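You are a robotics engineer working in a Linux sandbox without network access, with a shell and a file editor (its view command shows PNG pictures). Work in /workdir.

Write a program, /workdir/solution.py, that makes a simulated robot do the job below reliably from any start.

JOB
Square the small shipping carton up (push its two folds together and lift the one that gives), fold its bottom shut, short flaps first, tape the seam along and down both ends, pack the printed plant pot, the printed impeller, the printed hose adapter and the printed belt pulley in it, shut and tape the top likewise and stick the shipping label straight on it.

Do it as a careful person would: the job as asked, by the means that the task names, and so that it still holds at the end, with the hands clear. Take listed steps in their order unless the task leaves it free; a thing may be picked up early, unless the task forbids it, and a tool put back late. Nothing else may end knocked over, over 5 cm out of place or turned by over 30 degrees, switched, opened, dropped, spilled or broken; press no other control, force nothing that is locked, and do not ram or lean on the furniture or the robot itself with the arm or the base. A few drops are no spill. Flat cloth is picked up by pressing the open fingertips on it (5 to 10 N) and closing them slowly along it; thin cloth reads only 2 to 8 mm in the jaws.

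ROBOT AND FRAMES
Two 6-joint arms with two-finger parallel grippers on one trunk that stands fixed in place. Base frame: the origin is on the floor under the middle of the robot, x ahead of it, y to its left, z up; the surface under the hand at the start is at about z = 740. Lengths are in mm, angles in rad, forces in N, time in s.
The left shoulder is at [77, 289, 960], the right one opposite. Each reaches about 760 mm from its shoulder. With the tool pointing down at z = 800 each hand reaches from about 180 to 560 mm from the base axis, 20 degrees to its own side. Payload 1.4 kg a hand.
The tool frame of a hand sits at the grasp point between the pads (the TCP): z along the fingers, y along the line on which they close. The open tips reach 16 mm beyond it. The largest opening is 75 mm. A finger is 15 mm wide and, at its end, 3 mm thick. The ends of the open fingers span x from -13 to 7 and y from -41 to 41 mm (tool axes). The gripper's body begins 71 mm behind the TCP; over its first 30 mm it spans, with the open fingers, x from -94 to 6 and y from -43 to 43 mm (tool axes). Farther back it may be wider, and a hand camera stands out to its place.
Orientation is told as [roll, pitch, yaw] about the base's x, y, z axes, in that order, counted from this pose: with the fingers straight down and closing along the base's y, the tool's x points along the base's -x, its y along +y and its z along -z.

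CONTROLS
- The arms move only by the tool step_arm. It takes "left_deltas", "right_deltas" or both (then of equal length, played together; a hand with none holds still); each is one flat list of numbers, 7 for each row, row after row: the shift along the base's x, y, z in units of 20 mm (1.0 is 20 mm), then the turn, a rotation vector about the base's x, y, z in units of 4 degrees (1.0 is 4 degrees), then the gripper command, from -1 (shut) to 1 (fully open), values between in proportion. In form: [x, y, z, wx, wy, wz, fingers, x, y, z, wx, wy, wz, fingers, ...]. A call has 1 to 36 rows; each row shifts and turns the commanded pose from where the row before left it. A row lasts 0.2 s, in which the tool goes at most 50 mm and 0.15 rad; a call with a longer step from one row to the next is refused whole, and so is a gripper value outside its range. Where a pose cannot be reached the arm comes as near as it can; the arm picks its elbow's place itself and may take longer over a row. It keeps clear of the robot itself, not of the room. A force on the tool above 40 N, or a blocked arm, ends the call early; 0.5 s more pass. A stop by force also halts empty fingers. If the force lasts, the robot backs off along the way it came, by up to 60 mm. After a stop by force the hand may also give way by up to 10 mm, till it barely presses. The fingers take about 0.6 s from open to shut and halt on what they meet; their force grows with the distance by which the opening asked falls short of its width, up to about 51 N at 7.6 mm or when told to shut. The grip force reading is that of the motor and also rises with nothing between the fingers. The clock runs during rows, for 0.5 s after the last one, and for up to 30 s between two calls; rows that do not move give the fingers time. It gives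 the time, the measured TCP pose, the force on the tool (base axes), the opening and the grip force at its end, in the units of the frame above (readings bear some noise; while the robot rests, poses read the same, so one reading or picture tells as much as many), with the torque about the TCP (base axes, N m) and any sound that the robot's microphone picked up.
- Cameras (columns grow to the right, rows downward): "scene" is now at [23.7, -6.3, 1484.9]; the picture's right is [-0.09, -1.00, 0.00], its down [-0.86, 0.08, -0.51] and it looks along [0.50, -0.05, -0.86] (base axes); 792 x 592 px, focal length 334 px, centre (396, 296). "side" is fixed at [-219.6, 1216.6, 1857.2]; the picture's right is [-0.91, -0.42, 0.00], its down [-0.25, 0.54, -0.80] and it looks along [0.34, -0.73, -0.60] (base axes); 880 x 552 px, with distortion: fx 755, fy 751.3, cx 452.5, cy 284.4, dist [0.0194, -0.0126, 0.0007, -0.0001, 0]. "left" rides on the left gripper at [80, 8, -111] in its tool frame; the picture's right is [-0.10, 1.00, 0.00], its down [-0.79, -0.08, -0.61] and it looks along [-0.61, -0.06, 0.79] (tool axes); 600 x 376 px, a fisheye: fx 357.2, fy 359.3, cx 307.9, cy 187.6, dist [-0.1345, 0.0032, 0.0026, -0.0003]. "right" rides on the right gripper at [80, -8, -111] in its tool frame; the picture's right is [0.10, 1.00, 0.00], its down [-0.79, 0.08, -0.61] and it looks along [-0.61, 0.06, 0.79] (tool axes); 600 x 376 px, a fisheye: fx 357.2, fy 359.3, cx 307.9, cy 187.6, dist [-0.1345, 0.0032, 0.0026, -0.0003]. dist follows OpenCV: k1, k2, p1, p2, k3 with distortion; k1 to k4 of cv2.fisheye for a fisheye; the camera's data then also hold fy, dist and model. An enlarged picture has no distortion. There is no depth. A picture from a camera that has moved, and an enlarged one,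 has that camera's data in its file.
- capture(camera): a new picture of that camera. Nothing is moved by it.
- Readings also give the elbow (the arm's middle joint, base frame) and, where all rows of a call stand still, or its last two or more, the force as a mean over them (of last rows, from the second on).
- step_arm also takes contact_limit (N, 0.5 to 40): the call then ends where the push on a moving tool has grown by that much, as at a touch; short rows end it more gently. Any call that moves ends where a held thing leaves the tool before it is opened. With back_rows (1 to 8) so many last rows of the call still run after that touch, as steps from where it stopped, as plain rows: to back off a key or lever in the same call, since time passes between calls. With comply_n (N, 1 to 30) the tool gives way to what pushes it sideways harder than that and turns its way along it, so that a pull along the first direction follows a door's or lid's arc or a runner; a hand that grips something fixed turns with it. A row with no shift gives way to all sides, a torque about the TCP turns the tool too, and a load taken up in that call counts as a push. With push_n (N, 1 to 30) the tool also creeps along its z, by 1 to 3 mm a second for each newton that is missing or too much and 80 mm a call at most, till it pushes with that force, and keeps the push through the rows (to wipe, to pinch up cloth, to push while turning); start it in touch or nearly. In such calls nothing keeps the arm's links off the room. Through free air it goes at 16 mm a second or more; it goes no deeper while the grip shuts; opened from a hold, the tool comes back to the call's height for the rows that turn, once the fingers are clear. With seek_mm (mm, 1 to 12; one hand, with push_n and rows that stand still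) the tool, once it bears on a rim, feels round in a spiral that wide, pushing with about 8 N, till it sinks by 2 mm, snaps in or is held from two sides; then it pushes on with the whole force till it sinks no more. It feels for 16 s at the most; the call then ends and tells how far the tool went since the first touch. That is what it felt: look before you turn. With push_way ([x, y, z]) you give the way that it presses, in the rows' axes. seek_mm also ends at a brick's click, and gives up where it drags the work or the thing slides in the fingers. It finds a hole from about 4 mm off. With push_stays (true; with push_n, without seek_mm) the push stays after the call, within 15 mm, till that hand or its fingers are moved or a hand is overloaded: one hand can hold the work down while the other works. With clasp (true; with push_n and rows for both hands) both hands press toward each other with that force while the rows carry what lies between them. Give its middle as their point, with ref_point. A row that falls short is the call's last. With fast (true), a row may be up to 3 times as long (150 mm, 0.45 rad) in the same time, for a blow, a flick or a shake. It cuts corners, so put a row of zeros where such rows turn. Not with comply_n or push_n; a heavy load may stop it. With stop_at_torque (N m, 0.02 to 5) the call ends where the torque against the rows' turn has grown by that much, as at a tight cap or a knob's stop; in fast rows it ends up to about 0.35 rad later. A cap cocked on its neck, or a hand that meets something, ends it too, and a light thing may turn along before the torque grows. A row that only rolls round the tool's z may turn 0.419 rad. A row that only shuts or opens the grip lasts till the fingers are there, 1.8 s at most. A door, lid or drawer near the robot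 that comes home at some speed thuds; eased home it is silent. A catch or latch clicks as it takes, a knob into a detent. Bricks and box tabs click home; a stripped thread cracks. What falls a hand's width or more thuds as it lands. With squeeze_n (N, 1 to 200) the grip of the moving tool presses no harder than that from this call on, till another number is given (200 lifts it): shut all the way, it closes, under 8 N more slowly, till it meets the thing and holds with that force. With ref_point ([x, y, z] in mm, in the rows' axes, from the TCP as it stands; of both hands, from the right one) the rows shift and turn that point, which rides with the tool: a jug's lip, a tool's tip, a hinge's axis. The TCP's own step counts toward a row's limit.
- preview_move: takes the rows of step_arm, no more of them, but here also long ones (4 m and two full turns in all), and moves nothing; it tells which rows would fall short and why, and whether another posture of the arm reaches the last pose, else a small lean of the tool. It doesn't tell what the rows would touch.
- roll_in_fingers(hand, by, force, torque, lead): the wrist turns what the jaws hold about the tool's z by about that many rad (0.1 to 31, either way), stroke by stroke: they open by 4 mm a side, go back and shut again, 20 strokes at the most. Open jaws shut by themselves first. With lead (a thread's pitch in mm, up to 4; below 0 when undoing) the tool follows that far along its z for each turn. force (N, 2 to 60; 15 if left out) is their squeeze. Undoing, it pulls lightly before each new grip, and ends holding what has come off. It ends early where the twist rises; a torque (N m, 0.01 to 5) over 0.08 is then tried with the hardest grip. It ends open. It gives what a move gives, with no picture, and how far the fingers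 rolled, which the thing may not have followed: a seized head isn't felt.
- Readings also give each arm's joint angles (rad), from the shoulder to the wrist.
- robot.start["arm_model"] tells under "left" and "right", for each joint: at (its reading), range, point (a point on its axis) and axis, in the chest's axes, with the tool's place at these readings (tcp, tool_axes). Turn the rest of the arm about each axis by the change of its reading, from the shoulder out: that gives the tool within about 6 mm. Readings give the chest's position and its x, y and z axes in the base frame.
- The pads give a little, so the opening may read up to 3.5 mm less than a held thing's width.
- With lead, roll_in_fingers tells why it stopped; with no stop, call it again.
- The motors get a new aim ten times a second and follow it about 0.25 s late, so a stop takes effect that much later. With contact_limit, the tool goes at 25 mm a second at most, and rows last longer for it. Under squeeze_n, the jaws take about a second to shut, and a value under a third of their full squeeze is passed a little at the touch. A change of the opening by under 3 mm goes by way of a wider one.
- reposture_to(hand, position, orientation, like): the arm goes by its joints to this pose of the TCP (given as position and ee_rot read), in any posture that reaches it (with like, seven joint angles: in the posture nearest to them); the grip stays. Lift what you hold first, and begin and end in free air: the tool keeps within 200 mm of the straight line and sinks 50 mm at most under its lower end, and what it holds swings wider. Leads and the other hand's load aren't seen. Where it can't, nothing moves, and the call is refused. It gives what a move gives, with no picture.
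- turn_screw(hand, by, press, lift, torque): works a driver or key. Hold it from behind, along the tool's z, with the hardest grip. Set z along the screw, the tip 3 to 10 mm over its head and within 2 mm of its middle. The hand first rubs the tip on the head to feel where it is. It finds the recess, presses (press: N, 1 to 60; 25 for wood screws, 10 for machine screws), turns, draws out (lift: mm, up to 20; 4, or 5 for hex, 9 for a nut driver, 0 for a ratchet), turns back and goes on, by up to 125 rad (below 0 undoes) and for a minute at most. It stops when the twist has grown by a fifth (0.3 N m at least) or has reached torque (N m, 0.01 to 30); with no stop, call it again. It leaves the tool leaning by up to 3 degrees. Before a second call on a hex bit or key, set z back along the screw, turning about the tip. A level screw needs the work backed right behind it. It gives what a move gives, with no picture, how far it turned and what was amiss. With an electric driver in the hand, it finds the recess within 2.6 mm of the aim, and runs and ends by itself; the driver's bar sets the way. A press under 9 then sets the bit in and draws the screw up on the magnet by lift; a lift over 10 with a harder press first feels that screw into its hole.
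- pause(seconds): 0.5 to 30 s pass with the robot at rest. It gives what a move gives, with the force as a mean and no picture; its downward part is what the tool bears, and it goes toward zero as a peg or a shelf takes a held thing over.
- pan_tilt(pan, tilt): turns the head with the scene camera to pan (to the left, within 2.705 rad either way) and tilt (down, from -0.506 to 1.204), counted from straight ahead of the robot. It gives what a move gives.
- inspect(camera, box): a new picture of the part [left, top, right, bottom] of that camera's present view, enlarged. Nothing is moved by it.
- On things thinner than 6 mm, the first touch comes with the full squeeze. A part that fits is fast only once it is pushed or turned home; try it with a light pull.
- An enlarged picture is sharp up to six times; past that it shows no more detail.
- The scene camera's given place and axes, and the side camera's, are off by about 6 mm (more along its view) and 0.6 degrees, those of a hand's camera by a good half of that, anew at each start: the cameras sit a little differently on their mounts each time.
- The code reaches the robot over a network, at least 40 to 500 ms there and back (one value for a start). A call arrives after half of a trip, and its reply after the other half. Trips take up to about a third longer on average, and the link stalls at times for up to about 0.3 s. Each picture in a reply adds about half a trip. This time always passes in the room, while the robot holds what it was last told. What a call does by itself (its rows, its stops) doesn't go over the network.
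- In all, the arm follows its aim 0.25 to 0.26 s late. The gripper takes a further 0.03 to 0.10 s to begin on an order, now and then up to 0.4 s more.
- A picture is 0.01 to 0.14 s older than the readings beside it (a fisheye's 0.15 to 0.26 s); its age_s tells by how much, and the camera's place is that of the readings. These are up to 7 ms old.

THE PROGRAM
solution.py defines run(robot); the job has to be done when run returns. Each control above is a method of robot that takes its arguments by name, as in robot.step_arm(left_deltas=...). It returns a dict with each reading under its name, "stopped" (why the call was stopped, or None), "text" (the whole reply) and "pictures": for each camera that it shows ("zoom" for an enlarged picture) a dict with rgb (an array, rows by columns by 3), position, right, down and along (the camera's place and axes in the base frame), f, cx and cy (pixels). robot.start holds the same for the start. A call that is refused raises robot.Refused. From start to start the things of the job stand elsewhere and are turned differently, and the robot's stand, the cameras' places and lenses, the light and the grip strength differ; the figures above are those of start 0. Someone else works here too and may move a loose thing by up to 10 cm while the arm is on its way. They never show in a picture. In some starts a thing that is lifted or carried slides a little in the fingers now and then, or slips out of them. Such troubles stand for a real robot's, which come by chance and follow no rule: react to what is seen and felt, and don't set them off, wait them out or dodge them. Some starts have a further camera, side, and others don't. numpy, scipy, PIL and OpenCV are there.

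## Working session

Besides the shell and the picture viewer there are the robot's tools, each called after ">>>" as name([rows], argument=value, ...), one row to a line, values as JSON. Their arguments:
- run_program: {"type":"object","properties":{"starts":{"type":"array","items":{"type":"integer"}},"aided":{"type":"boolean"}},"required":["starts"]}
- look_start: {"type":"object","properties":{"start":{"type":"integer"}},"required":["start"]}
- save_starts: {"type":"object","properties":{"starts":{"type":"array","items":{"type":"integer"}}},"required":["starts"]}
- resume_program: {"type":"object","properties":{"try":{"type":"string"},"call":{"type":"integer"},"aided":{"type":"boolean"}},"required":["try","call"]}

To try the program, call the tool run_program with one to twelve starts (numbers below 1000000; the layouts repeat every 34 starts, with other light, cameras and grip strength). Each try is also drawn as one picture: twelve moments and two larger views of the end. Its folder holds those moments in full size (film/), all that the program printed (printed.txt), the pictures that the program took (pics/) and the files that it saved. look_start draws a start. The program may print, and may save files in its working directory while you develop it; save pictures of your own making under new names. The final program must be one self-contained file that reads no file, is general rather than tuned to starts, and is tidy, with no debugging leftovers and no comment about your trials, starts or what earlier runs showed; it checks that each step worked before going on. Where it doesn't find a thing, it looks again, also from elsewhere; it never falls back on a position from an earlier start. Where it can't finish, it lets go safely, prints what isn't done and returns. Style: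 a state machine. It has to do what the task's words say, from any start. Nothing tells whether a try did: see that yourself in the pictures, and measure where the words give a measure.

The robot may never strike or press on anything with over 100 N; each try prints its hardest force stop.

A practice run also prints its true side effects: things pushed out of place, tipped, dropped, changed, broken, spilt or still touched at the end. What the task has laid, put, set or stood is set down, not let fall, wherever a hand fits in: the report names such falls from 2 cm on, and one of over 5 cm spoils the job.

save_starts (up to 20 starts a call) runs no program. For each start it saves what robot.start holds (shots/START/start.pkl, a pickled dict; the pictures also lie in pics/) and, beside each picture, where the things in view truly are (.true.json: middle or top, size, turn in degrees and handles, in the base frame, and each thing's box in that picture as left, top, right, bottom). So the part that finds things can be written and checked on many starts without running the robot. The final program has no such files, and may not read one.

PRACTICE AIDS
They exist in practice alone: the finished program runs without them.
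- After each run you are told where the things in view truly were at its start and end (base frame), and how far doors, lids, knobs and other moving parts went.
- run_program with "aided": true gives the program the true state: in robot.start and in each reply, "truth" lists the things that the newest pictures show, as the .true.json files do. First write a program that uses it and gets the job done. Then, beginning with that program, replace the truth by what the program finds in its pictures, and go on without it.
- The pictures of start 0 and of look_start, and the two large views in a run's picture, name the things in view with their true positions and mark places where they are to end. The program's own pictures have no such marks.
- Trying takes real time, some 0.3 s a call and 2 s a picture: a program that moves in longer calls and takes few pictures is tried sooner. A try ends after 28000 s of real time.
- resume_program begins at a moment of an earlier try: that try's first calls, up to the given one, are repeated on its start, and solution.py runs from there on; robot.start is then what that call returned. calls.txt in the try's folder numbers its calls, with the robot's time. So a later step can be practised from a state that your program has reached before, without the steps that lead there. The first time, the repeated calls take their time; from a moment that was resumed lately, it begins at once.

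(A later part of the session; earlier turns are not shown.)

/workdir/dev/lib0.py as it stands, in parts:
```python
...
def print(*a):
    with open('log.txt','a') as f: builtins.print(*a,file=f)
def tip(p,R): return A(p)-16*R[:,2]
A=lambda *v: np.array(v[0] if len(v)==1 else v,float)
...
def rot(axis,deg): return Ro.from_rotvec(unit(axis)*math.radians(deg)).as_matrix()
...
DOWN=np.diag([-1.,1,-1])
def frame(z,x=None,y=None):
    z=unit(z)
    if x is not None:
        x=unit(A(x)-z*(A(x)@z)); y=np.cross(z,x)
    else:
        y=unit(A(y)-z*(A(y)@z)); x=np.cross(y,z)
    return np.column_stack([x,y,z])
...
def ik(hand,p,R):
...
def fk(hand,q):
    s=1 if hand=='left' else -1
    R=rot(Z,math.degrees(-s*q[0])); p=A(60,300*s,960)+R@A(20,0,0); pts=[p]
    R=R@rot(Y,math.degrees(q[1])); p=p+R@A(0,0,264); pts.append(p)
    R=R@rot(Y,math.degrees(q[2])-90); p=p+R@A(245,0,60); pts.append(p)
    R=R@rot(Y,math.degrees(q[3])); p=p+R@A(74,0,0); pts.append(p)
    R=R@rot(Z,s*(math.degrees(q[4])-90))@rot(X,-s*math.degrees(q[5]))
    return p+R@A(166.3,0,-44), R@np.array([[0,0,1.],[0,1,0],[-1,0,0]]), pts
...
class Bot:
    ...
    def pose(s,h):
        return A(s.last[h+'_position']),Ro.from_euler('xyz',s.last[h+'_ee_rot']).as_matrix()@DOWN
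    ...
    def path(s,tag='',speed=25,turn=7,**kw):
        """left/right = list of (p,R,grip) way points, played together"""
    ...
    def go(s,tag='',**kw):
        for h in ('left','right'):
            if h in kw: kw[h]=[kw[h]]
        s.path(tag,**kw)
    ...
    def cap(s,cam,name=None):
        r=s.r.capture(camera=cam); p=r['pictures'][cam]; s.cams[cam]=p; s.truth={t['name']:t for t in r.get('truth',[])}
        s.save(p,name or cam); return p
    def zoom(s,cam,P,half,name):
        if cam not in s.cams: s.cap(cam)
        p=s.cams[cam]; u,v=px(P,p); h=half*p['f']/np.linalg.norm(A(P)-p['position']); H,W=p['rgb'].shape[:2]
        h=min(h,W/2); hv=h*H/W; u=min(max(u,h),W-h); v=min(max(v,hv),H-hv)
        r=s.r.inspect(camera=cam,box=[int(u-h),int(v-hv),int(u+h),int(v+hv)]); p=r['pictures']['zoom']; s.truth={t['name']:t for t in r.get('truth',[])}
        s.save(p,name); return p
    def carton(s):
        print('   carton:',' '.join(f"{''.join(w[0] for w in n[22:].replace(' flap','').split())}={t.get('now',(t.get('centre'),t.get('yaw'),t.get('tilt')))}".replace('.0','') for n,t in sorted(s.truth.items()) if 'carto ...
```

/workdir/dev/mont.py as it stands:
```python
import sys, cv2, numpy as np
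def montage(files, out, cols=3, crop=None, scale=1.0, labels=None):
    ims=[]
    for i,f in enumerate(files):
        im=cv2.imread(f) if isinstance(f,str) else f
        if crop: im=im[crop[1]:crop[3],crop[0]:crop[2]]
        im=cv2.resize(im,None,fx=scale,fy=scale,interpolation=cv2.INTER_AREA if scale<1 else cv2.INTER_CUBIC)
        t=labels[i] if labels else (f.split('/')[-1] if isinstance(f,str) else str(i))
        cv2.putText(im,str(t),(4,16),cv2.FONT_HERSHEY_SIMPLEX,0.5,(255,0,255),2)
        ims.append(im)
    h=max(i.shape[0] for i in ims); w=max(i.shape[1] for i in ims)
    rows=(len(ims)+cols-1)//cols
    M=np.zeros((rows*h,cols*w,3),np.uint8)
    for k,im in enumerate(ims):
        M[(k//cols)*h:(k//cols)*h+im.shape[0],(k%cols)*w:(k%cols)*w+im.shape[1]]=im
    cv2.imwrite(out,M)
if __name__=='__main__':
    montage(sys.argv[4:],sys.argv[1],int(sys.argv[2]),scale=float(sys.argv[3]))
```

>>> run_program(starts=[8], aided=true)

```text
start 8: the program ran to its end; ended at 40 s after 30 calls; force stops 0; side effects: order box is still touched; picture: runs/006_start8/film.png
truly, at the start (base frame, mm): small shipping carton middle [424.0, -26.0, 742.0], turned -79.0 degrees; printed plant pot middle [364.0, 359.0, 764.0], turned -7.0 degrees; small shipping carton inside top [380.0, -34.0, 818.0], turned -79.0 degrees; printed impeller middle [611.0, 130.0, 753.0], turned 91.0 degrees; printed hose adapter middle [311.0, -262.0, 759.0], turned 70.0 degrees; printed belt pulley middle [319.0, -412.0, 751.0], turned -21.0 degrees; shipping label middle [567.0, 278.0, 815.0], turned -43.0 degrees; small shipping carton back bottom flap middle [365.0, -190.0, 751.0], turned to 0.0 degrees (shut 90.0, open 0.0); cooling duct middle [355.0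, 482.0, 750.0], turned -90.0 degrees; steel thumb nut middle [350.0, 600.0, 749.0], turned -90.0 degrees; small shipping carton back wall middle [452.0, -173.0, 751.0], turned to 178.0 degrees (shut 90.0, open 0.0); silicone heater cover middle [440.0, 470.0, 751.0], turned -90.0 degrees; small shipping carton front bottom flap middle [337.0, -43.0, 742.0], turned to 0.0 degrees (shut 90.0, open 0.0); small shipping carton left bottom flap middle [334.0, -7.0, 748.0], turned to 0.0 degrees (shut 90.0, open 0.0); clogged nozzle middle [520.0, 484.0, 764.0], turned -90.0 degrees; small shipping carton back top flap middle [539.0, -157.0, 751.0], turned to 0.0 degrees (shut 90.0, open 0.0)
truly, at the end (base frame, mm): small shipping carton middle [426.0, -23.0, 744.0], turned -79.0 degrees; printed plant pot middle [364.0, 359.0, 764.0], turned -7.0 degrees; small shipping carton inside top [383.0, -33.0, 820.0], turned -79.0 degrees; printed impeller middle [611.0, 130.0, 753.0], turned 91.0 degrees; printed hose adapter middle [311.0, -262.0, 759.0], turned 70.0 degrees; printed belt pulley middle [319.0, -412.0, 751.0], turned -21.0 degrees; shipping label middle [567.0, 278.0, 815.0], turned -43.0 degrees; small shipping carton left wall middle [420.0, 11.0, 751.0], turned to 2.0 degrees (shut 90.0, open 0.0); small shipping carton left bottom flap middle [336.0, -5.0, 751.0], turned to 0.1 degrees (shut 90.0, open 0.0); small shipping carton left top flap middle [503.0, 27.0, 751.0], turned to 0.1 degrees (shut 90.0, open 0.0); small shipping carton front bottom flap middle [339.0, -40.0, 744.0], turned to -0.0 degrees (shut 90.0, open 0.0); red tape gun middle [555.0, -353.0, 769.0], turned -5.0 degrees; small shipping carton front top flap middle [514.0, -7.0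, 744.0], turned to -0.0 degrees (shut 90.0, open 0.0); small shipping carton right wall middle [461.0, -205.0, 743.0], turned to 2.0 degrees (shut 90.0, open 0.0); small shipping carton right bottom flap middle [378.0, -221.0, 743.0], turned to -0.0 degrees (shut 90.0, open 0.0); small shipping carton back wall middle [455.0, -171.0, 750.0], turned to 178.0 degrees (shut 90.0, open 0.0)
truly, parts that move: small shipping carton back bottom flap turns from 90 (shut) to 0 (open) degrees: 0 at the start, 0 to 0.3 on the way, 0.3 at the end; small shipping carton back wall turns from 90 (shut) to 0 (open) degrees: 178 at the start, 178 to 178 on the way, 178 at the end; small shipping carton front bottom flap turns from 90 (shut) to 0 (open) degrees: 0 at the start, 0 to 0 on the way, -0 at the end; small shipping carton left bottom flap turns from 90 (shut) to 0 (open) degrees: 0 at the start, 0 to 0.1 on the way, 0.1 at the end; small shipping carton back top flap turns from 90 (shut) to 0 (open) degrees: 0 at the start, 0 to 0.3 on the way, 0.3 at the end; small shipping carton left wall turns from 90 (shut) to 0 (open) degrees: 2 at the start, 2 to 2 on the way, 2 at the end; small shipping carton left top flap turns from 90 (shut) to 0 (open) degrees: 0 at the start, 0 to 0.1 on the way, 0.1 at the end; small shipping carton front top flap turns from 90 (shut) to 0 (open) degrees: 0 at the start, 0 to 0 on the way, -0 at the end
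```

```bash
cd /workdir; d=$(ls -d runs/* | tail -1); cat $d/log.txt; python3 dev/mont.py view/a.png 3 0.7 $d/{02,04,06,09,10,12}_z.png
```

```text
[2.5] away | l 302,300,961 e 2,0,1 r 0,0,0 F 3,1,1 w75.0 | r 300,-298,960 e 0,2,0 r 0,0,0 F 3,1,2 w75.0 
[5.6] over | l 396,112,873 e 4,1,2 r 0,0,0 F 2,2,4 w0.0 | r 476,-306,875 e -1,1,0 r 0,0,0 F -8,1,0 w0.0 
[7.2] down | l 396,111,773 e 4,0,2 r 0,0,0 F 0,0,3 w0.0 | r 479,-306,777 e 2,0,2 r 0,0,0 F 3,-2,2 w0.0 
[8.1] down | l 393,112,754 e 1,1,2 r 0,0,0 F 0,1,3 w0.0 | r 478,-307,758 e 1,0,2 r 0,0,0 F -7,2,2 w0.0 
[9.1] d5 | l 396,99,755 e 1,1,3 r 0,0,0 F -4,2,4 w0.0 | r 476,-298,756 e 1,-3,0 r 0,0,0 F 5,-2,0 w0.0 
[10.0] d0 | l 396,98,754 e 0,5,2 r 0,0,0 F -4,4,3 w0.0 | r 475,-292,756 e 1,-2,-1 r 0,0,0 F 3,0,0 w0.0 
[11.0] d-4 | l 397,96,754 e 0,7,2 r 0,0,1 F -3,5,4 w0.0 | r 474,-290,756 e 1,-4,-1 r 0,0,0 F 2,-2,0 w0.0 
[11.9] d-8 | l 399,95,754 e 1,9,2 r 0,1,1 F -6,7,6 w0.0 | r 473,-286,756 e 1,-4,-1 r 0,0,0 F 4,-1,2 w0.0 
   carton: =([424, -25, 742], -79, 0) bb=0 bt=0 bw=178 fb=0 ft=0 lb=0 lt=0 lw=2
[13.5] a5 | r 472,-285,763 e 0,-3,-5 r 0,0,0 F 10,-3,-4 w0.0 
   carton: =([424, -24, 743], -79, 1) bb=0 bt=0 bw=178 fb=0 ft=0 lb=0 lt=0 lw=2
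[15.0] a10 | r 472,-284,772 e 1,-4,-5 r 0,0,0 F 2,-1,-2 w0.0 
   carton: =([424, -24, 746], -79, 2) bb=0 bt=0 bw=178 fb=-0 ft=-0 lb=0 lt=0 lw=2
[16.8] a20 | r 473,-282,789 e 2,-9,-6 r -1,-1,0 F 4,-4,-3 w0.0 
   carton: =([424, -24, 751], -79, 5) bb=0 bt=0 bw=178 fb=-0 ft=-0 lb=0 lt=0 lw=2
[18.9] a35 | r 474,-276,820 e 6,-20,-6 r -3,-2,0 F 11,-7,-2 w0.0 
   carton: =([424, -22, 760], -79, 10) bb=0 bt=0 bw=178 fb=-0 ft=-0 lb=0 lt=0 lw=2
[21.0] a50 | r 476,-267,850 e 14,-35,-4 r -6,-3,-1 F 1,-8,0 w0.0 
   carton: =([425, -20, 769], -78, 14) bb=0 bt=0 bw=178 fb=-0 ft=-0 lb=0 lt=0 lw=2
[23.6] a70 | r 479,-247,878 e 25,-59,-1 r -11,-6,-2 F 6,-13,2 w0.0 
   carton: =([430, -9, 777], -78, 19) bb=0 bt=0 bw=178 fb=-0 ft=-0 lb=0 lt=0 lw=2
[26.4] a90 | r 487,-229,895 e 42,-89,7 r -16,-10,-4 F 11,-19,6 w0.0 
   carton: =([435, -1, 782], -77, 21) bb=0 bt=0 bw=178 fb=-0 ft=-0 lb=0 lt=0 lw=2
[29.3] rel | r 472,-247,875 e 14,-38,0 r -8,-4,-1 F 0,-7,1 w0.0 
   carton: =([431, -4, 776], -80, 18) bb=0 bt=0 bw=178 fb=-0 ft=-0 lb=0 lt=0 lw=2
[33.0] rel | r 476,-308,875 e -1,-2,0 r -1,0,0 F -8,2,0 w0.0 
   carton: =([426, -23, 744], -79, 1) bb=0.3 bt=0.3 bw=178 fb=-0 ft=-0 lb=0.1 lt=0.1 lw=2
   carton: =([426, -23, 744], -79, 1) bb=0.3 bt=0.3 bw=178 fb=-0 ft=-0 lb=0.1 lt=0.1 lw=2
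```

View /workdir/view/a.png

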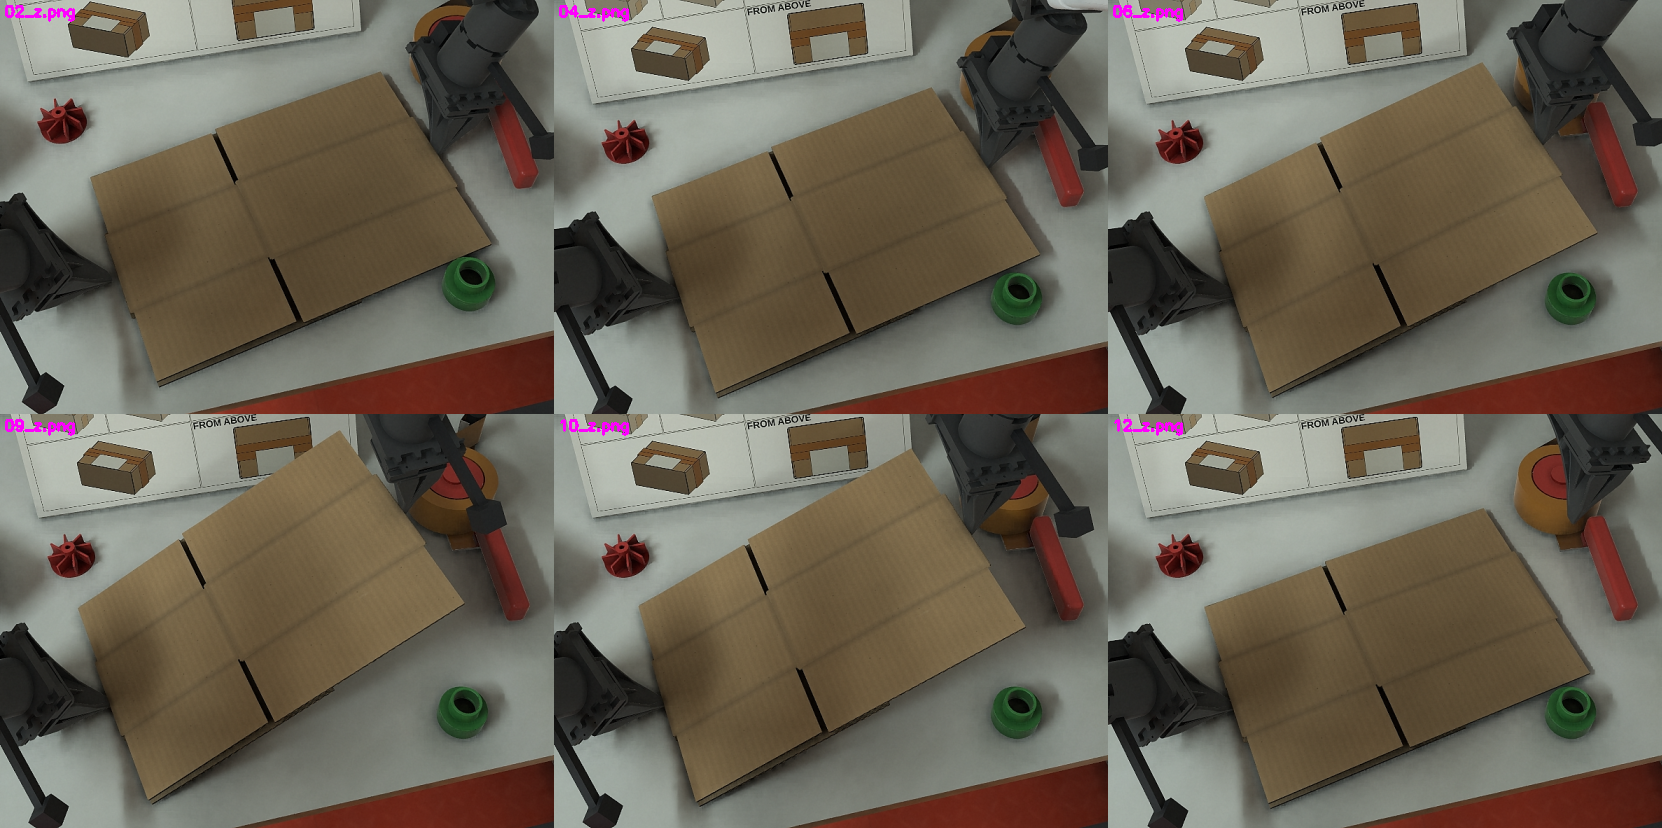

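```bash
cd /workdir; cat > dev/e2.py <<'E'
def run(robot):
    b=Bot(robot)
    b.go('away',left=(A(300,300,960),DOWN),right=(A(300,-300,960),DOWN))
    b.cap('scene'); t=b.truth['small shipping carton']
    c=A(t['centre'][0],t['centre'][1],0); u=rot(Z,t['yaw'])@X; v=np.cross(Z,u)
    P=lambda a,z,d=0: c+a*u+d*v+z*Z
    b.cap('side')
    b.zoom('scene',P(260,745,-50),30,'fold'); b.zoom('scene',P(-110,745,-50),30,'fold');
    b.zoom('side',P(260,745,-50),60,'fold'); b.zoom('side',P(-110,745,-50),60,'fold');
    RL=frame(.1*v+.4*u-.9*Z,x=-v); RR=frame(.1*v-.4*u-.9*Z,x=-v)
    b.go('over',left=(tip(P(-130,860),RL),RL,-1),right=(tip(P(280,860),RR),RR,-1))
    b.go('down',left=(tip(P(-130,760),RL),RL),right=(tip(P(280,760),RR),RR))
    b.go('down',left=(tip(P(-120,738),RL),RL),right=(tip(P(270,738),RR),RR))
    def push(d,zl,zr):
        w={}
        for h,R,z,s in (('left',RL,zl,1),('right',RR,zr,-1)):
            p,Rm=b.pose(h); cp,cR=b.cmd[h]
            tp=p+16*Rm[:,2]
            e=P(0,z)-tp; e-=u*(e@u)
            w[h]=(cp+e*.8+s*d*u, Ro.from_rotvec(.8*Ro.from_matrix(R@Rm.T).as_rotvec()).as_matrix()@cR)
        b.go('push',**w,speed=6,turn=2)
        print('    tips',[(b.pose(h)[0]+16*b.pose(h)[1][:,2]-c)@np.column_stack([u,v,Z]) for h in w])
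    for i in range(4): push(14,739,741)
    b.zoom('scene',P(70,760),300,'z'); b.carton()
    for i in range(2): push(14,739,750)
    b.zoom('scene',P(70,760),300,'z'); b.carton()
    for i in range(6):
        push(12,739,755)
        b.zoom('scene',P(70,760),300,'z'); b.carton()
        if b.last['stopped'] or b.truth['small shipping carton left wall']['now']>4: break
E
cat dev/lib0.py dev/e2.py > solution.py
```

```text
(no output)
```

>>> run_program(starts=[8], aided=true)

```text
start 8: the program ran to its end; ended at 26 s after 26 calls; force stops 2, the hardest at 40 N; side effects: order box back is still touched; picture: runs/007_start8/film.png
truly, at the start (base frame, mm): small shipping carton middle [424.0, -26.0, 742.0], turned -79.0 degrees; printed plant pot middle [364.0, 359.0, 764.0], turned -7.0 degrees; small shipping carton inside top [380.0, -34.0, 818.0], turned -79.0 degrees; printed impeller middle [611.0, 130.0, 753.0], turned 91.0 degrees; printed hose adapter middle [311.0, -262.0, 759.0], turned 70.0 degrees; printed belt pulley middle [319.0, -412.0, 751.0], turned -21.0 degrees; shipping label middle [567.0, 278.0, 815.0], turned -43.0 degrees; small shipping carton back bottom flap middle [365.0, -190.0, 751.0], turned to 0.0 degrees (shut 90.0, open 0.0); cooling duct middle [355.0, 482.0, 750.0], turned -90.0 degrees; steel thumb nut middle [350.0, 600.0, 749.0], turned -90.0 degrees; small shipping carton back wall middle [452.0, -173.0, 751.0], turned to 178.0 degrees (shut 90.0, open 0.0); silicone heater cover middle [440.0, 470.0, 751.0], turned -90.0 degrees; small shipping carton front bottom flap middle [337.0, -43.0, 742.0], turned to 0.0 degrees (shut 90.0, open 0.0); small shipping carton left bottom flap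 middle [334.0, -7.0, 748.0], turned to 0.0 degrees (shut 90.0, open 0.0); clogged nozzle middle [520.0, 484.0, 764.0], turned -90.0 degrees; small shipping carton back top flap middle [539.0, -157.0, 751.0], turned to 0.0 degrees (shut 90.0, open 0.0)
truly, at the end (base frame, mm): small shipping carton middle [424.0, -16.0, 742.0], turned -79.0 degrees; printed plant pot middle [364.0, 359.0, 764.0], turned -7.0 degrees; small shipping carton inside top [380.0, -25.0, 818.0], turned -79.0 degrees; printed impeller middle [611.0, 130.0, 753.0], turned 91.0 degrees; printed hose adapter middle [311.0, -262.0, 759.0], turned 70.0 degrees; printed belt pulley middle [319.0, -412.0, 751.0], turned -21.0 degrees; shipping label middle [567.0, 278.0, 815.0], turned -43.0 degrees; small shipping carton right wall middle [457.0, -199.0, 744.0], turned to 2.0 degrees (shut 90.0, open 0.0); small shipping carton left wall middle [417.0, 18.0, 748.0], turned to 2.0 degrees (shut 90.0, open 0.0); small shipping carton back wall middle [451.0, -164.0, 751.0], turned to 178.0 degrees (shut 90.0, open 0.0); small shipping carton left top flap middle [501.0, 34.0, 748.0], turned to 0.0 degrees (shut 90.0, open 0.0); small shipping carton left bottom flap middle [334.0, 3.0, 748.0], turned to 0.0 degrees (shut 90.0, open 0.0); small shipping carton right bottom flap middle [374.0, -214.0, 744.0], turned to 0.0 degrees (shut 90.0, open 0.0); red tape gun middle [555.0, -352.0, 769.0], turned -5.0 degrees; small shipping carton back top flap middle [538.0, -148.0, 751.0], turned to 0.0 degrees (shut 90.0, open 0.0); small shipping carton front top flap middle [511.0, 0.0, 742.0], turned to 0.0 degrees (shut 90.0, open 0.0)
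truly, parts that move: small shipping carton back bottom flap turns from 90 (shut) to 0 (open) degrees: 0 at the start, 0 to 0 on the way, 0 at the end; small shipping carton back wall turns from 90 (shut) to 0 (open) degrees: 178 at the start, 178 to 178 on the way, 178 at the end; small shipping carton front bottom flap turns from 90 (shut) to 0 (open) degrees: 0 at the start, 0 to 0 on the way, 0 at the end; small shipping carton left bottom flap turns from 90 (shut) to 0 (open) degrees: 0 at the start, 0 to 0 on the way, 0 at the end; small shipping carton back top flap turns from 90 (shut) to 0 (open) degrees: 0 at the start, 0 to 0 on the way, 0 at the end; small shipping carton left wall turns from 90 (shut) to 0 (open) degrees: 2 at the start, 2 to 2 on the way, 2 at the end; small shipping carton left top flap turns from 90 (shut) to 0 (open) degrees: 0 at the start, 0 to 0 on the way, 0 at the end; small shipping carton front top flap turns from 90 (shut) to 0 (open) degrees: 0 at the start, 0 to 0 on the way, 0 at the end
```

```bash
cd /workdir; d=$(ls -d runs/* | tail -1); cat $d/log.txt; python3 dev/mont.py view/a.png 3 0.65 $d/*fold.png $d/07_z.png $(ls $d/*_z.png | tail -1)
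```

```text
[2.5] away | l 302,300,961 e 2,0,1 r 0,0,0 F 3,1,1 w75.0 | r 300,-298,960 e 0,2,0 r 0,0,0 F 3,1,2 w75.0 
[7.5] over | l 396,110,875 e 0,2,1 r 1,0,0 F -7,4,0 w0.0 | r 476,-307,876 e -2,1,1 r 0,0,0 F -13,3,-2 w0.0 
[9.1] down | l 398,108,777 e 2,1,2 r 0,0,0 F 1,0,2 w0.0 | r 478,-308,777 e 1,0,3 r 0,0,0 F -3,1,2 w0.0 
[10.0] down | l 399,100,756 e 1,2,3 r 0,0,0 F -7,5,4 w0.0 | r 477,-302,758 e 2,-4,5 r 0,-1,0 F 2,-2,4 w0.0 
[11.4] push | l 399,98,756 e -1,14,5 r 2,1,1 F -4,8,7 w0.0 | r 476,-289,756 e 5,-5,5 r -1,-1,0 F -4,-1,3 w0.0 
    tips [array([-120.4,    0.8,  741.3]), array([261.8,   2.9, 741.5])]
[12.8] push | l 400,95,756 e -2,25,7 r 3,2,1 F -2,10,9 w0.0 | r 474,-284,755 e 8,-13,5 r -1,-2,0 F -2,-4,3 w0.0 
    tips [array([-117.2,    1. ,  740.9]), array([256.4,   2.1, 740.6])]
[14.2] push | l 400,94,756 e -4,37,8 r 6,3,2 F -9,16,16 w0.0 | r 471,-271,756 e 9,-13,5 r -2,-2,0 F -3,-3,3 w0.0 
    tips [array([-116.1,    1. ,  740.8]), array([243.1,   1.4, 740.8])]
[15.5] push | l 400,92,756 e -5,50,10 r 8,4,3 F -10,20,21 w0.0 | r 472,-269,756 e 13,-25,5 r -4,-3,-1 F 5,-8,3 w0.0 
    tips [array([-114.9,    1.1,  740.6]), array([242.2,   2.2, 741.1])]
   carton: =([421, -11, 742], -80, 0) bb=0 bt=0 bw=178 fb=0 ft=0 lb=0 lt=0 lw=2
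[17.3] push | l 401,91,755 e -7,63,11 r 11,5,4 F -9,25,25 w0.0 | r 471,-268,756 e 17,-38,-1 r -5,-4,-1 F 6,-9,2 w0.0 
    tips [array([-113.8,    0.9,  740.5]), array([240.8,   1.9, 741.6])]
[18.4] push | l 397,100,759 e -13,85,15 r 15,6,4 F 0,2,3 w0.0 | r 477,-277,757 e 28,-60,-7 r -10,-7,0 F 0,-2,0 w0.0 STOP stopped in row 3 (left hand): the force on the tool passed its limit at 40 N (the readings are from after the stop); the commanded pose is now the measured one
     ! stops so far: 1, the hardest at 40 N
     ! stopped in row 3 (left hand): the force on the tool passed its limit at 40 N (the readings are from after the stop); the commanded pose is now the measured one
    tips [array([-123.3,   -1.5,  743.7]), array([251.6,   6.7, 742.1])]
   carton: =([424, -15, 742], -79, 0) bb=0 bt=0 bw=178 fb=0 ft=0 lb=0 lt=0 lw=2
[20.2] push | l 403,93,758 e 3,5,3 r 1,0,1 F -1,4,7 w0.0 | r 472,-275,762 e 2,-8,-5 r -1,0,0 F -5,-2,1 w0.0 
     ! stops so far: 1, the hardest at 40 N
    tips [array([-114.5,    3.9,  742.9]), array([247.4,   1. , 747.4])]
   carton: =([423, -15, 743], -80, 1) bb=0 bt=0 bw=178 fb=0 ft=0 lb=0 lt=0 lw=2
[21.9] push | l 403,91,757 e 4,16,5 r 2,0,2 F -3,10,13 w0.0 | r 472,-274,766 e 5,-19,-8 r -3,-1,-1 F -8,-4,1 w0.0 
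     ! stops so far: 1, the hardest at 40 N
    tips [array([-113.1,    3.8,  742.5]), array([246.8,   1.4, 750.8])]
   carton: =([423, -16, 744], -80, 1) bb=0 bt=0 bw=178 fb=0 ft=0 lb=0 lt=0 lw=2
[23.7] push | l 403,90,757 e 5,27,8 r 3,1,3 F -6,16,16 w0.0 | r 472,-273,765 e 9,-30,-11 r -5,-2,-1 F 1,-8,-2 w0.0 
     ! stops so far: 1, the hardest at 40 N
    tips [array([-111.6,    3.5,  742.2]), array([246. ,   2.2, 750.6])]
   carton: =([423, -16, 744], -80, 1) bb=0 bt=0 bw=178 fb=0 ft=0 lb=0 lt=0 lw=2
[25.4] push | l 403,94,757 e 5,43,11 r 6,2,4 F 2,1,1 w0.0 | r 477,-281,763 e 17,-49,-17 r -9,-4,-1 F -2,0,0 w0.0 STOP stopped in row 3 (left hand): the force on the tool passed its limit at 40 N (the readings are from after the stop); the commanded pose is now the measured one
     ! stops so far: 2, the hardest at 40 N
     ! stopped in row 3 (left hand): the force on the tool passed its limit at 40 N (the readings are from after the stop); the commanded pose is now the measured one
    tips [array([-116.4,    3.7,  742.3]), array([254.9,   5.2, 747.9])]
   carton: =([424, -16, 742], -79, 0) bb=0 bt=0 bw=178 fb=0 ft=0 lb=0 lt=0 lw=2
```

View /workdir/view/a.png

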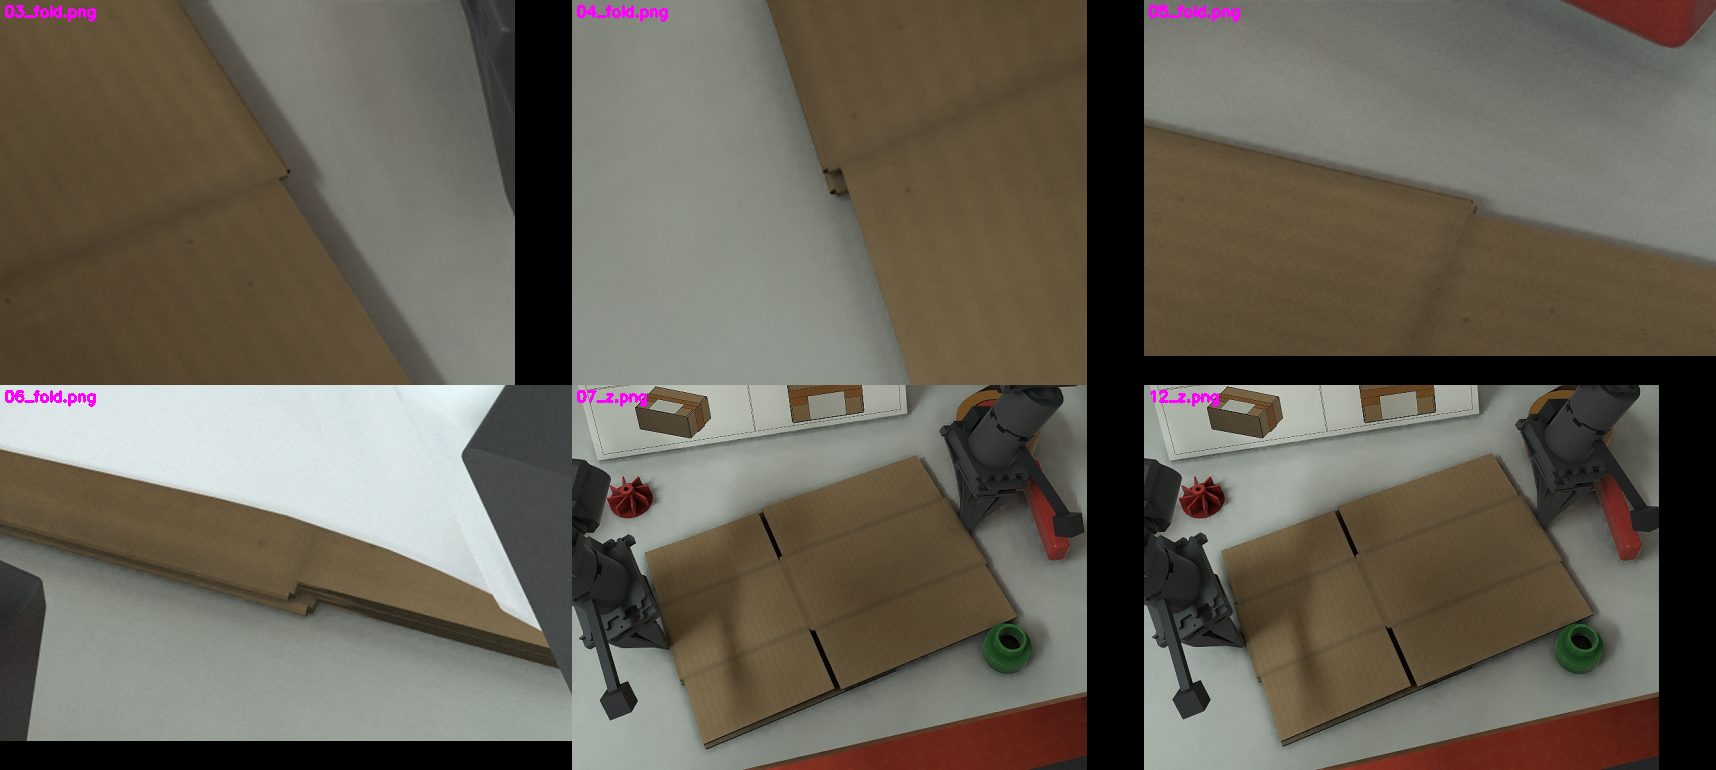

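```bash
cd /workdir; cat >> dev/lib0.py <<'E'
def jac(hand,q):
    p,R,_=fk(hand,q); J=np.zeros((6,6))
    for i in range(6):
        d=np.zeros(6); d[i]=1e-5; p2,R2,_=fk(hand,q+d)
        J[:3,i]=(p2-p)/1e-2; J[3:,i]=Ro.from_matrix(R2@R.T).as_rotvec()/1e-5
    return J
E
python3 - <<'E'
import sys; sys.path.insert(0,'/workdir/dev')
from lib0 import *
from builtins import print
u=rot(Z,-79)@X; v=np.cross(Z,u)
RL=frame(.1*v+.4*u-.9*Z,x=-v); RR=frame(.1*v-.4*u-.9*Z,x=-v)
for h,R,p,e,r,F in [('left',rot(X,2)@RL,A(401,91,755),A(-7,63,11),A(11,5,4),A(-9,25,25)),('left',rot(X,2)@RL,A(400,92,756),A(-5,50,10),A(8,4,3),A(-10,20,21)),('right',rot(X,-16)@frame(.1*v-.35*u-.93*Z,x=-v),A(487,-229,895),A(42,-89,7),A(-16,-10,-4),A(11,-19,6))]:
    q=ik(h,p,R)[0]; qc=ik(h,p-e,Ro.from_rotvec(-np.radians(r)).as_matrix()@R)[0]
    J=jac(h,q); tau=J[:3].T@F
    print(np.degrees(q-qc),tau,tau/(q-qc))
E
```

```text
[-4.7 -5.3  0.2 15.4  7.1 -3.9] [-6.6 -5.7  2.   3.2  1.1 -0.7] [ 81.   61.6 477.1  11.7   8.8   9.7]
[-4.1 -4.  -0.  11.9  4.9 -3.2] [-4.7 -4.4  2.5  3.1  0.6 -0.5] [     66.5      62.7 -183499.4      14.8       7.        9.5]
[-6.  -2.  -1.9 -2.5 17.6 -1.8] [-8.9 -3.  -3.3 -1.8  3.3 -0.9] [ 84.3  84.6 100.7  41.6  10.7  27.9]
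```

```bash
cd /workdir; cat >> dev/lib0.py <<'E'
KJ=A(80,80,80,10,10,10)
def loaded(h,p,R,F,at=None):
    """commanded pose with which the tool at (p,R) exerts F at point at"""
    q=ik(h,p,R)[0]; J=jac(h,q); T=np.cross((A(at)-p)/1000,F) if at is not None else np.zeros(3)
    p2,R2,_=fk(h,q+J.T@np.r_[F,T]/KJ); return p2,R2
E
cat > dev/e2.py <<'E'
def run(robot):
    b=Bot(robot)
    b.go('away',left=(A(300,300,960),DOWN),right=(A(300,-300,960),DOWN))
    b.cap('scene'); t=b.truth['small shipping carton']
    c=A(t['centre'][0],t['centre'][1],0); u=rot(Z,t['yaw'])@X; v=np.cross(Z,u)
    P=lambda a,z,d=0: c+a*u+d*v+z*Z
    RL=frame(.1*v+.3*u-.9*Z,x=-v); RR=frame(.1*v-.3*u-.9*Z,x=-v)
    b.go('over',left=(tip(P(-130,860),RL),RL,-1),right=(tip(P(280,860),RR),RR,-1))
    b.go('down',left=(tip(P(-130,760),RL),RL),right=(tip(P(280,760),RR),RR))
    b.go('down',left=(tip(P(-120,741),RL),RL),right=(tip(P(270,742),RR),RR))
    bias={'left':np.zeros(3),'right':np.zeros(3)}
    def push(N,zl,zr,ar=260):
        w={}; tg={'left':P(-111,zl),'right':P(ar,zr)}
        for h,R,s in (('left',RL,1),('right',RR,-1)):
            w[h]=loaded(h,tip(tg[h]+bias[h],R),R,s*N*u,tg[h])
        b.go('push%d'%N,**w,speed=8,turn=2)
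        tips={h:b.pose(h)[0]+16*b.pose(h)[1][:,2] for h in w}
        for h in w:
            e=tg[h]-tips[h]; bias[h]+=.7*(e-u*(e@u))
        print('    tips',[(tips[h]-c)@np.column_stack([u,v,Z]) for h in w])
    for N in (2,5,10): push(N,742.5,743)
    for N in (10,15,20,24,28,32):
        push(N,742.5,757)
        b.zoom('scene',P(70,760),300,'z'); b.carton()
        if b.last['stopped'] or b.truth['small shipping carton left wall']['now']>4: break
E
cat dev/lib0.py dev/e2.py > solution.py
```

```text
(no output)
```

>>> run_program(starts=[8], aided=true)

```text
start 8: the program ran to its end; ended at 23 s after 20 calls; force stops 0; side effects: order box left is still touched; order box right is still touched; picture: runs/008_start8/film.png
truly, at the start (base frame, mm): small shipping carton middle [424.0, -26.0, 742.0], turned -79.0 degrees; printed plant pot middle [364.0, 359.0, 764.0], turned -7.0 degrees; small shipping carton inside top [380.0, -34.0, 818.0], turned -79.0 degrees; printed impeller middle [611.0, 130.0, 753.0], turned 91.0 degrees; printed hose adapter middle [311.0, -262.0, 759.0], turned 70.0 degrees; printed belt pulley middle [319.0, -412.0, 751.0], turned -21.0 degrees; shipping label middle [567.0, 278.0, 815.0], turned -43.0 degrees; small shipping carton back bottom flap middle [365.0, -190.0, 751.0], turned to 0.0 degrees (shut 90.0, open 0.0); cooling duct middle [355.0, 482.0, 750.0], turned -90.0 degrees; steel thumb nut middle [350.0, 600.0, 749.0], turned -90.0 degrees; small shipping carton back wall middle [452.0, -173.0, 751.0], turned to 178.0 degrees (shut 90.0, open 0.0); silicone heater cover middle [440.0, 470.0, 751.0], turned -90.0 degrees; small shipping carton front bottom flap middle [337.0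, -43.0, 742.0], turned to 0.0 degrees (shut 90.0, open 0.0); small shipping carton left bottom flap middle [334.0, -7.0, 748.0], turned to 0.0 degrees (shut 90.0, open 0.0); clogged nozzle middle [520.0, 484.0, 764.0], turned -90.0 degrees; small shipping carton back top flap middle [539.0, -157.0, 751.0], turned to 0.0 degrees (shut 90.0, open 0.0)
truly, at the end (base frame, mm): small shipping carton middle [424.0, -24.0, 746.0], turned -79.0 degrees; printed plant pot middle [364.0, 359.0, 764.0], turned -7.0 degrees; small shipping carton inside top [380.0, -30.0, 822.0], turned -79.0 degrees; printed impeller middle [611.0, 130.0, 753.0], turned 91.0 degrees; printed hose adapter middle [311.0, -262.0, 759.0], turned 70.0 degrees; printed belt pulley middle [319.0, -412.0, 751.0], turned -21.0 degrees; shipping label middle [567.0, 278.0, 815.0], turned -43.0 degrees; small shipping carton left wall middle [417.0, 10.0, 751.0], turned to 2.1 degrees (shut 90.0, open 0.0); small shipping carton right wall middle [459.0, -206.0, 755.0], turned to 2.0 degrees (shut 90.0, open 0.0); small shipping carton left top flap middle [501.0, 27.0, 751.0], turned to 0.0 degrees (shut 90.0, open 0.0); small shipping carton back wall middle [453.0, -171.0, 760.0], turned to 178.0 degrees (shut 90.0, open 0.0); small shipping carton right bottom flap middle [376.0, -222.0, 755.0], turned to -0.0 degrees (shut 90.0, open 0.0); small shipping carton left bottom flap middle [334.0, -6.0, 751.0], turned to 0.0 degrees (shut 90.0, open 0.0); red tape gun middle [555.0, -354.0, 769.0], turned -5.0 degrees; small shipping carton back bottom flap middle [365.0, -188.0, 760.0], turned to 0.0 degrees (shut 90.0, open 0.0); small shipping carton front top flap middle [511.0, -7.0, 746.0],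 turned to 0.0 degrees (shut 90.0, open 0.0)
truly, parts that move: small shipping carton back bottom flap turns from 90 (shut) to 0 (open) degrees: 0 at the start, 0 to 0 on the way, 0 at the end; small shipping carton back wall turns from 90 (shut) to 0 (open) degrees: 178 at the start, 178 to 178 on the way, 178 at the end; small shipping carton front bottom flap turns from 90 (shut) to 0 (open) degrees: 0 at the start, 0 to 0 on the way, 0 at the end; small shipping carton left bottom flap turns from 90 (shut) to 0 (open) degrees: 0 at the start, 0 to 0 on the way, 0 at the end; small shipping carton back top flap turns from 90 (shut) to 0 (open) degrees: 0 at the start, 0 to 0 on the way, 0 at the end; small shipping carton left wall turns from 90 (shut) to 0 (open) degrees: 2 at the start, 2 to 2.1 on the way, 2.1 at the end; small shipping carton left top flap turns from 90 (shut) to 0 (open) degrees: 0 at the start, 0 to 0 on the way, 0 at the end; small shipping carton front top flap turns from 90 (shut) to 0 (open) degrees: 0 at the start, 0 to 0 on the way, 0 at the end
```

```bash
cd /workdir; d=$(ls -d runs/* | tail -1); cat $d/log.txt
```

```text
[2.5] away | l 302,300,961 e 2,0,1 r 0,0,0 F 6,1,2 w75.0 | r 301,-299,960 e 1,1,0 r 0,0,0 F 7,2,3 w75.0 
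[5.6] over | l 397,108,875 e 0,1,0 r 0,0,0 F -4,3,1 w0.0 | r 476,-304,875 e -1,2,0 r 0,0,0 F -2,1,1 w0.0 
[7.2] down | l 400,107,777 e 4,0,2 r 0,0,0 F 6,-2,-1 w0.0 | r 478,-306,777 e 2,0,2 r 0,-1,0 F 1,0,2 w0.0 
[8.1] down | l 398,98,757 e 0,1,1 r 0,0,0 F -5,3,2 w0.0 | r 476,-300,759 e 1,-3,2 r 0,-1,0 F 4,-2,1 w0.0 
[9.5] push2 | l 405,84,762 e -1,6,0 r 1,1,0 F -5,5,1 w0.0 | r 471,-284,759 e 2,-7,-1 r -1,-1,0 F -10,0,2 w0.0 
    tips [array([-106. ,    3.7,  747.4]), array([256.4,  -1.3, 743.7])]
[10.8] push5 | l 404,83,762 e -6,21,-6 r 4,2,1 F 0,5,2 w0.0 | r 472,-282,759 e 9,-21,-3 r -4,-2,0 F -3,-4,0 w0.0 
    tips [array([-104.9,    3. ,  746.6]), array([255.5,  -0.1, 743.7])]
[12.4] push10 | l 405,81,762 e -13,45,-19 r 9,5,3 F -3,11,4 w0.0 | r 472,-280,759 e 20,-44,-7 r -8,-5,0 F 1,-10,-3 w0.0 
    tips [array([-103.2,    3.4,  746.7]), array([253.4,   0.3, 743.9])]
[13.6] push10 | l 405,81,761 e -10,45,-16 r 9,5,3 F 2,9,6 w0.0 | r 472,-280,766 e 19,-44,-14 r -8,-5,0 F 2,-10,-2 w0.0 
    tips [array([-103.1,    3.3,  746.4]), array([253.5,  -0. , 750.5])]
   carton: =([424, -23, 744], -79, 1) bb=0 bt=0 bw=178 fb=0 ft=0 lb=0 lt=0 lw=2
[15.5] push15 | l 405,80,762 e -16,67,-29 r 14,6,5 F 0,14,6 w0.0 | r 471,-278,773 e 30,-65,-19 r -13,-8,0 F 10,-16,-3 w0.0 
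    tips [array([-101.6,    3.6,  747.2]), array([251.1,  -0.1, 757.7])]
   carton: =([424, -23, 746], -79, 2) bb=0 bt=0 bw=178 fb=0 ft=0 lb=0 lt=0 lw=2
[17.4] push20 | l 406,78,762 e -18,89,-44 r 19,8,7 F -7,22,8 w0.0 | r 471,-277,776 e 41,-86,-24 r -18,-11,0 F 7,-20,0 w0.0 
    tips [array([-99.8,   3.9, 747.5]), array([249.4,  -0.4, 760.7])]
   carton: =([424, -24, 747], -79, 3) bb=0 bt=0 bw=178 fb=0 ft=0 lb=0 lt=0 lw=2
[19.2] push24 | l 406,76,762 e -18,104,-56 r 22,10,9 F -4,26,10 w0.0 | r 470,-275,774 e 48,-101,-30 r -21,-14,0 F -4,-21,2 w0.0 
    tips [array([-98. ,   4.1, 747.9]), array([248. ,  -0.6, 759.6])]
   carton: =([424, -24, 746], -79, 2) bb=0 bt=0 bw=178 fb=0 ft=0 lb=0 lt=0 lw=2.1
[20.9] push28 | l 406,75,763 e -16,119,-68 r 25,11,11 F -1,28,11 w0.0 | r 471,-274,774 e 57,-115,-36 r -24,-16,1 F 4,-25,1 w0.0 
    tips [array([-96.8,   4.5, 748. ]), array([246.9,   0.2, 759.6])]
   carton: =([424, -24, 746], -79, 2) bb=0 bt=0 bw=178 fb=0 ft=0 lb=0 lt=0 lw=2.1
[22.8] push32 | l 407,74,763 e -13,133,-79 r 29,12,13 F -5,32,13 w0.0 | r 471,-273,773 e 65,-128,-45 r -27,-19,1 F 6,-28,2 w0.0 
    tips [array([-95.3,   4.7, 748.4]), array([245.8,   0.5, 757.8])]
   carton: =([424, -24, 746], -79, 2) bb=0 bt=0 bw=178 fb=0 ft=0 lb=0 lt=0 lw=2.1
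```

```bash
cd /workdir; cat >> dev/lib0.py <<'E'
def tips(b,h):
    p,R=b.pose(h); return p+16*R[:,2]
E
cat > dev/e2.py <<'E'
def run(robot):
    b=Bot(robot)
    b.go('away',left=(A(300,300,960),DOWN),right=(A(300,-300,960),DOWN))
    b.cap('scene'); t=b.truth['small shipping carton']
    c=A(t['centre'][0],t['centre'][1],0); u=rot(Z,t['yaw'])@X; v=np.cross(Z,u); M=np.column_stack([u,v,Z])
    P=lambda a,z,d=0: c+a*u+d*v+z*Z
    RL=frame(.5*v+.15*u-.85*Z,x=-u); RR=frame(.1*v-.3*u-.9*Z,x=-v)
    def L(a,z,d,F=(0,0,0)): return loaded('left',tip(P(a,z,d),RL),RL,A(F),P(a,z,d))
    def Rr(a,z,d,F=(0,0,0)): return loaded('right',tip(P(a,z,d),RR),RR,A(F),P(a,z,d))
    b.go('over',left=L(20,860,-150)+(-1,),right=Rr(280,860,-30)+(-1,))
    b.go('down',left=L(20,760,-150),right=Rr(280,760,-30))
    b.go('touch',left=L(20,734,-145),right=Rr(275,735,-30),speed=8)
    zl=tips(b,'left')[2]; zr=tips(b,'right')[2]; print(zl,zr)
    b.go('up',left=L(20,zl+6,-145),right=Rr(275,zr+2,-30),speed=8); print((tips(b,'left')-c)@M)
    b.go('in',left=L(20,zl+6,-117),speed=5); print((tips(b,'left')-c)@M)
    b.zoom('scene',P(20,745,-120),70,'pin'); b.carton()
    b.go('pin',left=L(20,zl+3,-116,-10*Z),speed=5); print((tips(b,'left')-c)@M)
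    b.zoom('scene',P(20,745,-120),70,'pin'); b.carton()
    b.go('push',right=Rr(262,zr+2,-25,-3*u),speed=5); print((tips(b,'right')-c)@M)
    b.zoom('scene',P(70,760),300,'z'); b.carton()
    for a in (5,10,20,35,50,70,90):
        r=math.radians(a); off=min(15,a*.5)
        b.go('a%d'%a,right=Rr(112+(150-off)*math.cos(r),743+(150-off)*math.sin(r),-25,-2*u),speed=6); print((tips(b,'right')-c)@M)
        b.zoom('scene',P(70,800),300,'z'); b.carton()
    b.go('rel',right=Rr(180,860,-25),speed=8)
    b.zoom('scene',P(70,800),300,'z'); b.carton()
    b.go('rel',right=Rr(280,860,-25),speed=8)
    b.zoom('scene',P(70,800),300,'z'); b.carton()
    robot.pause(seconds=5)
    b.zoom('scene',P(70,800),300,'z'); b.carton()
E
cat dev/lib0.py dev/e2.py > solution.py
```

```text
(no output)
```

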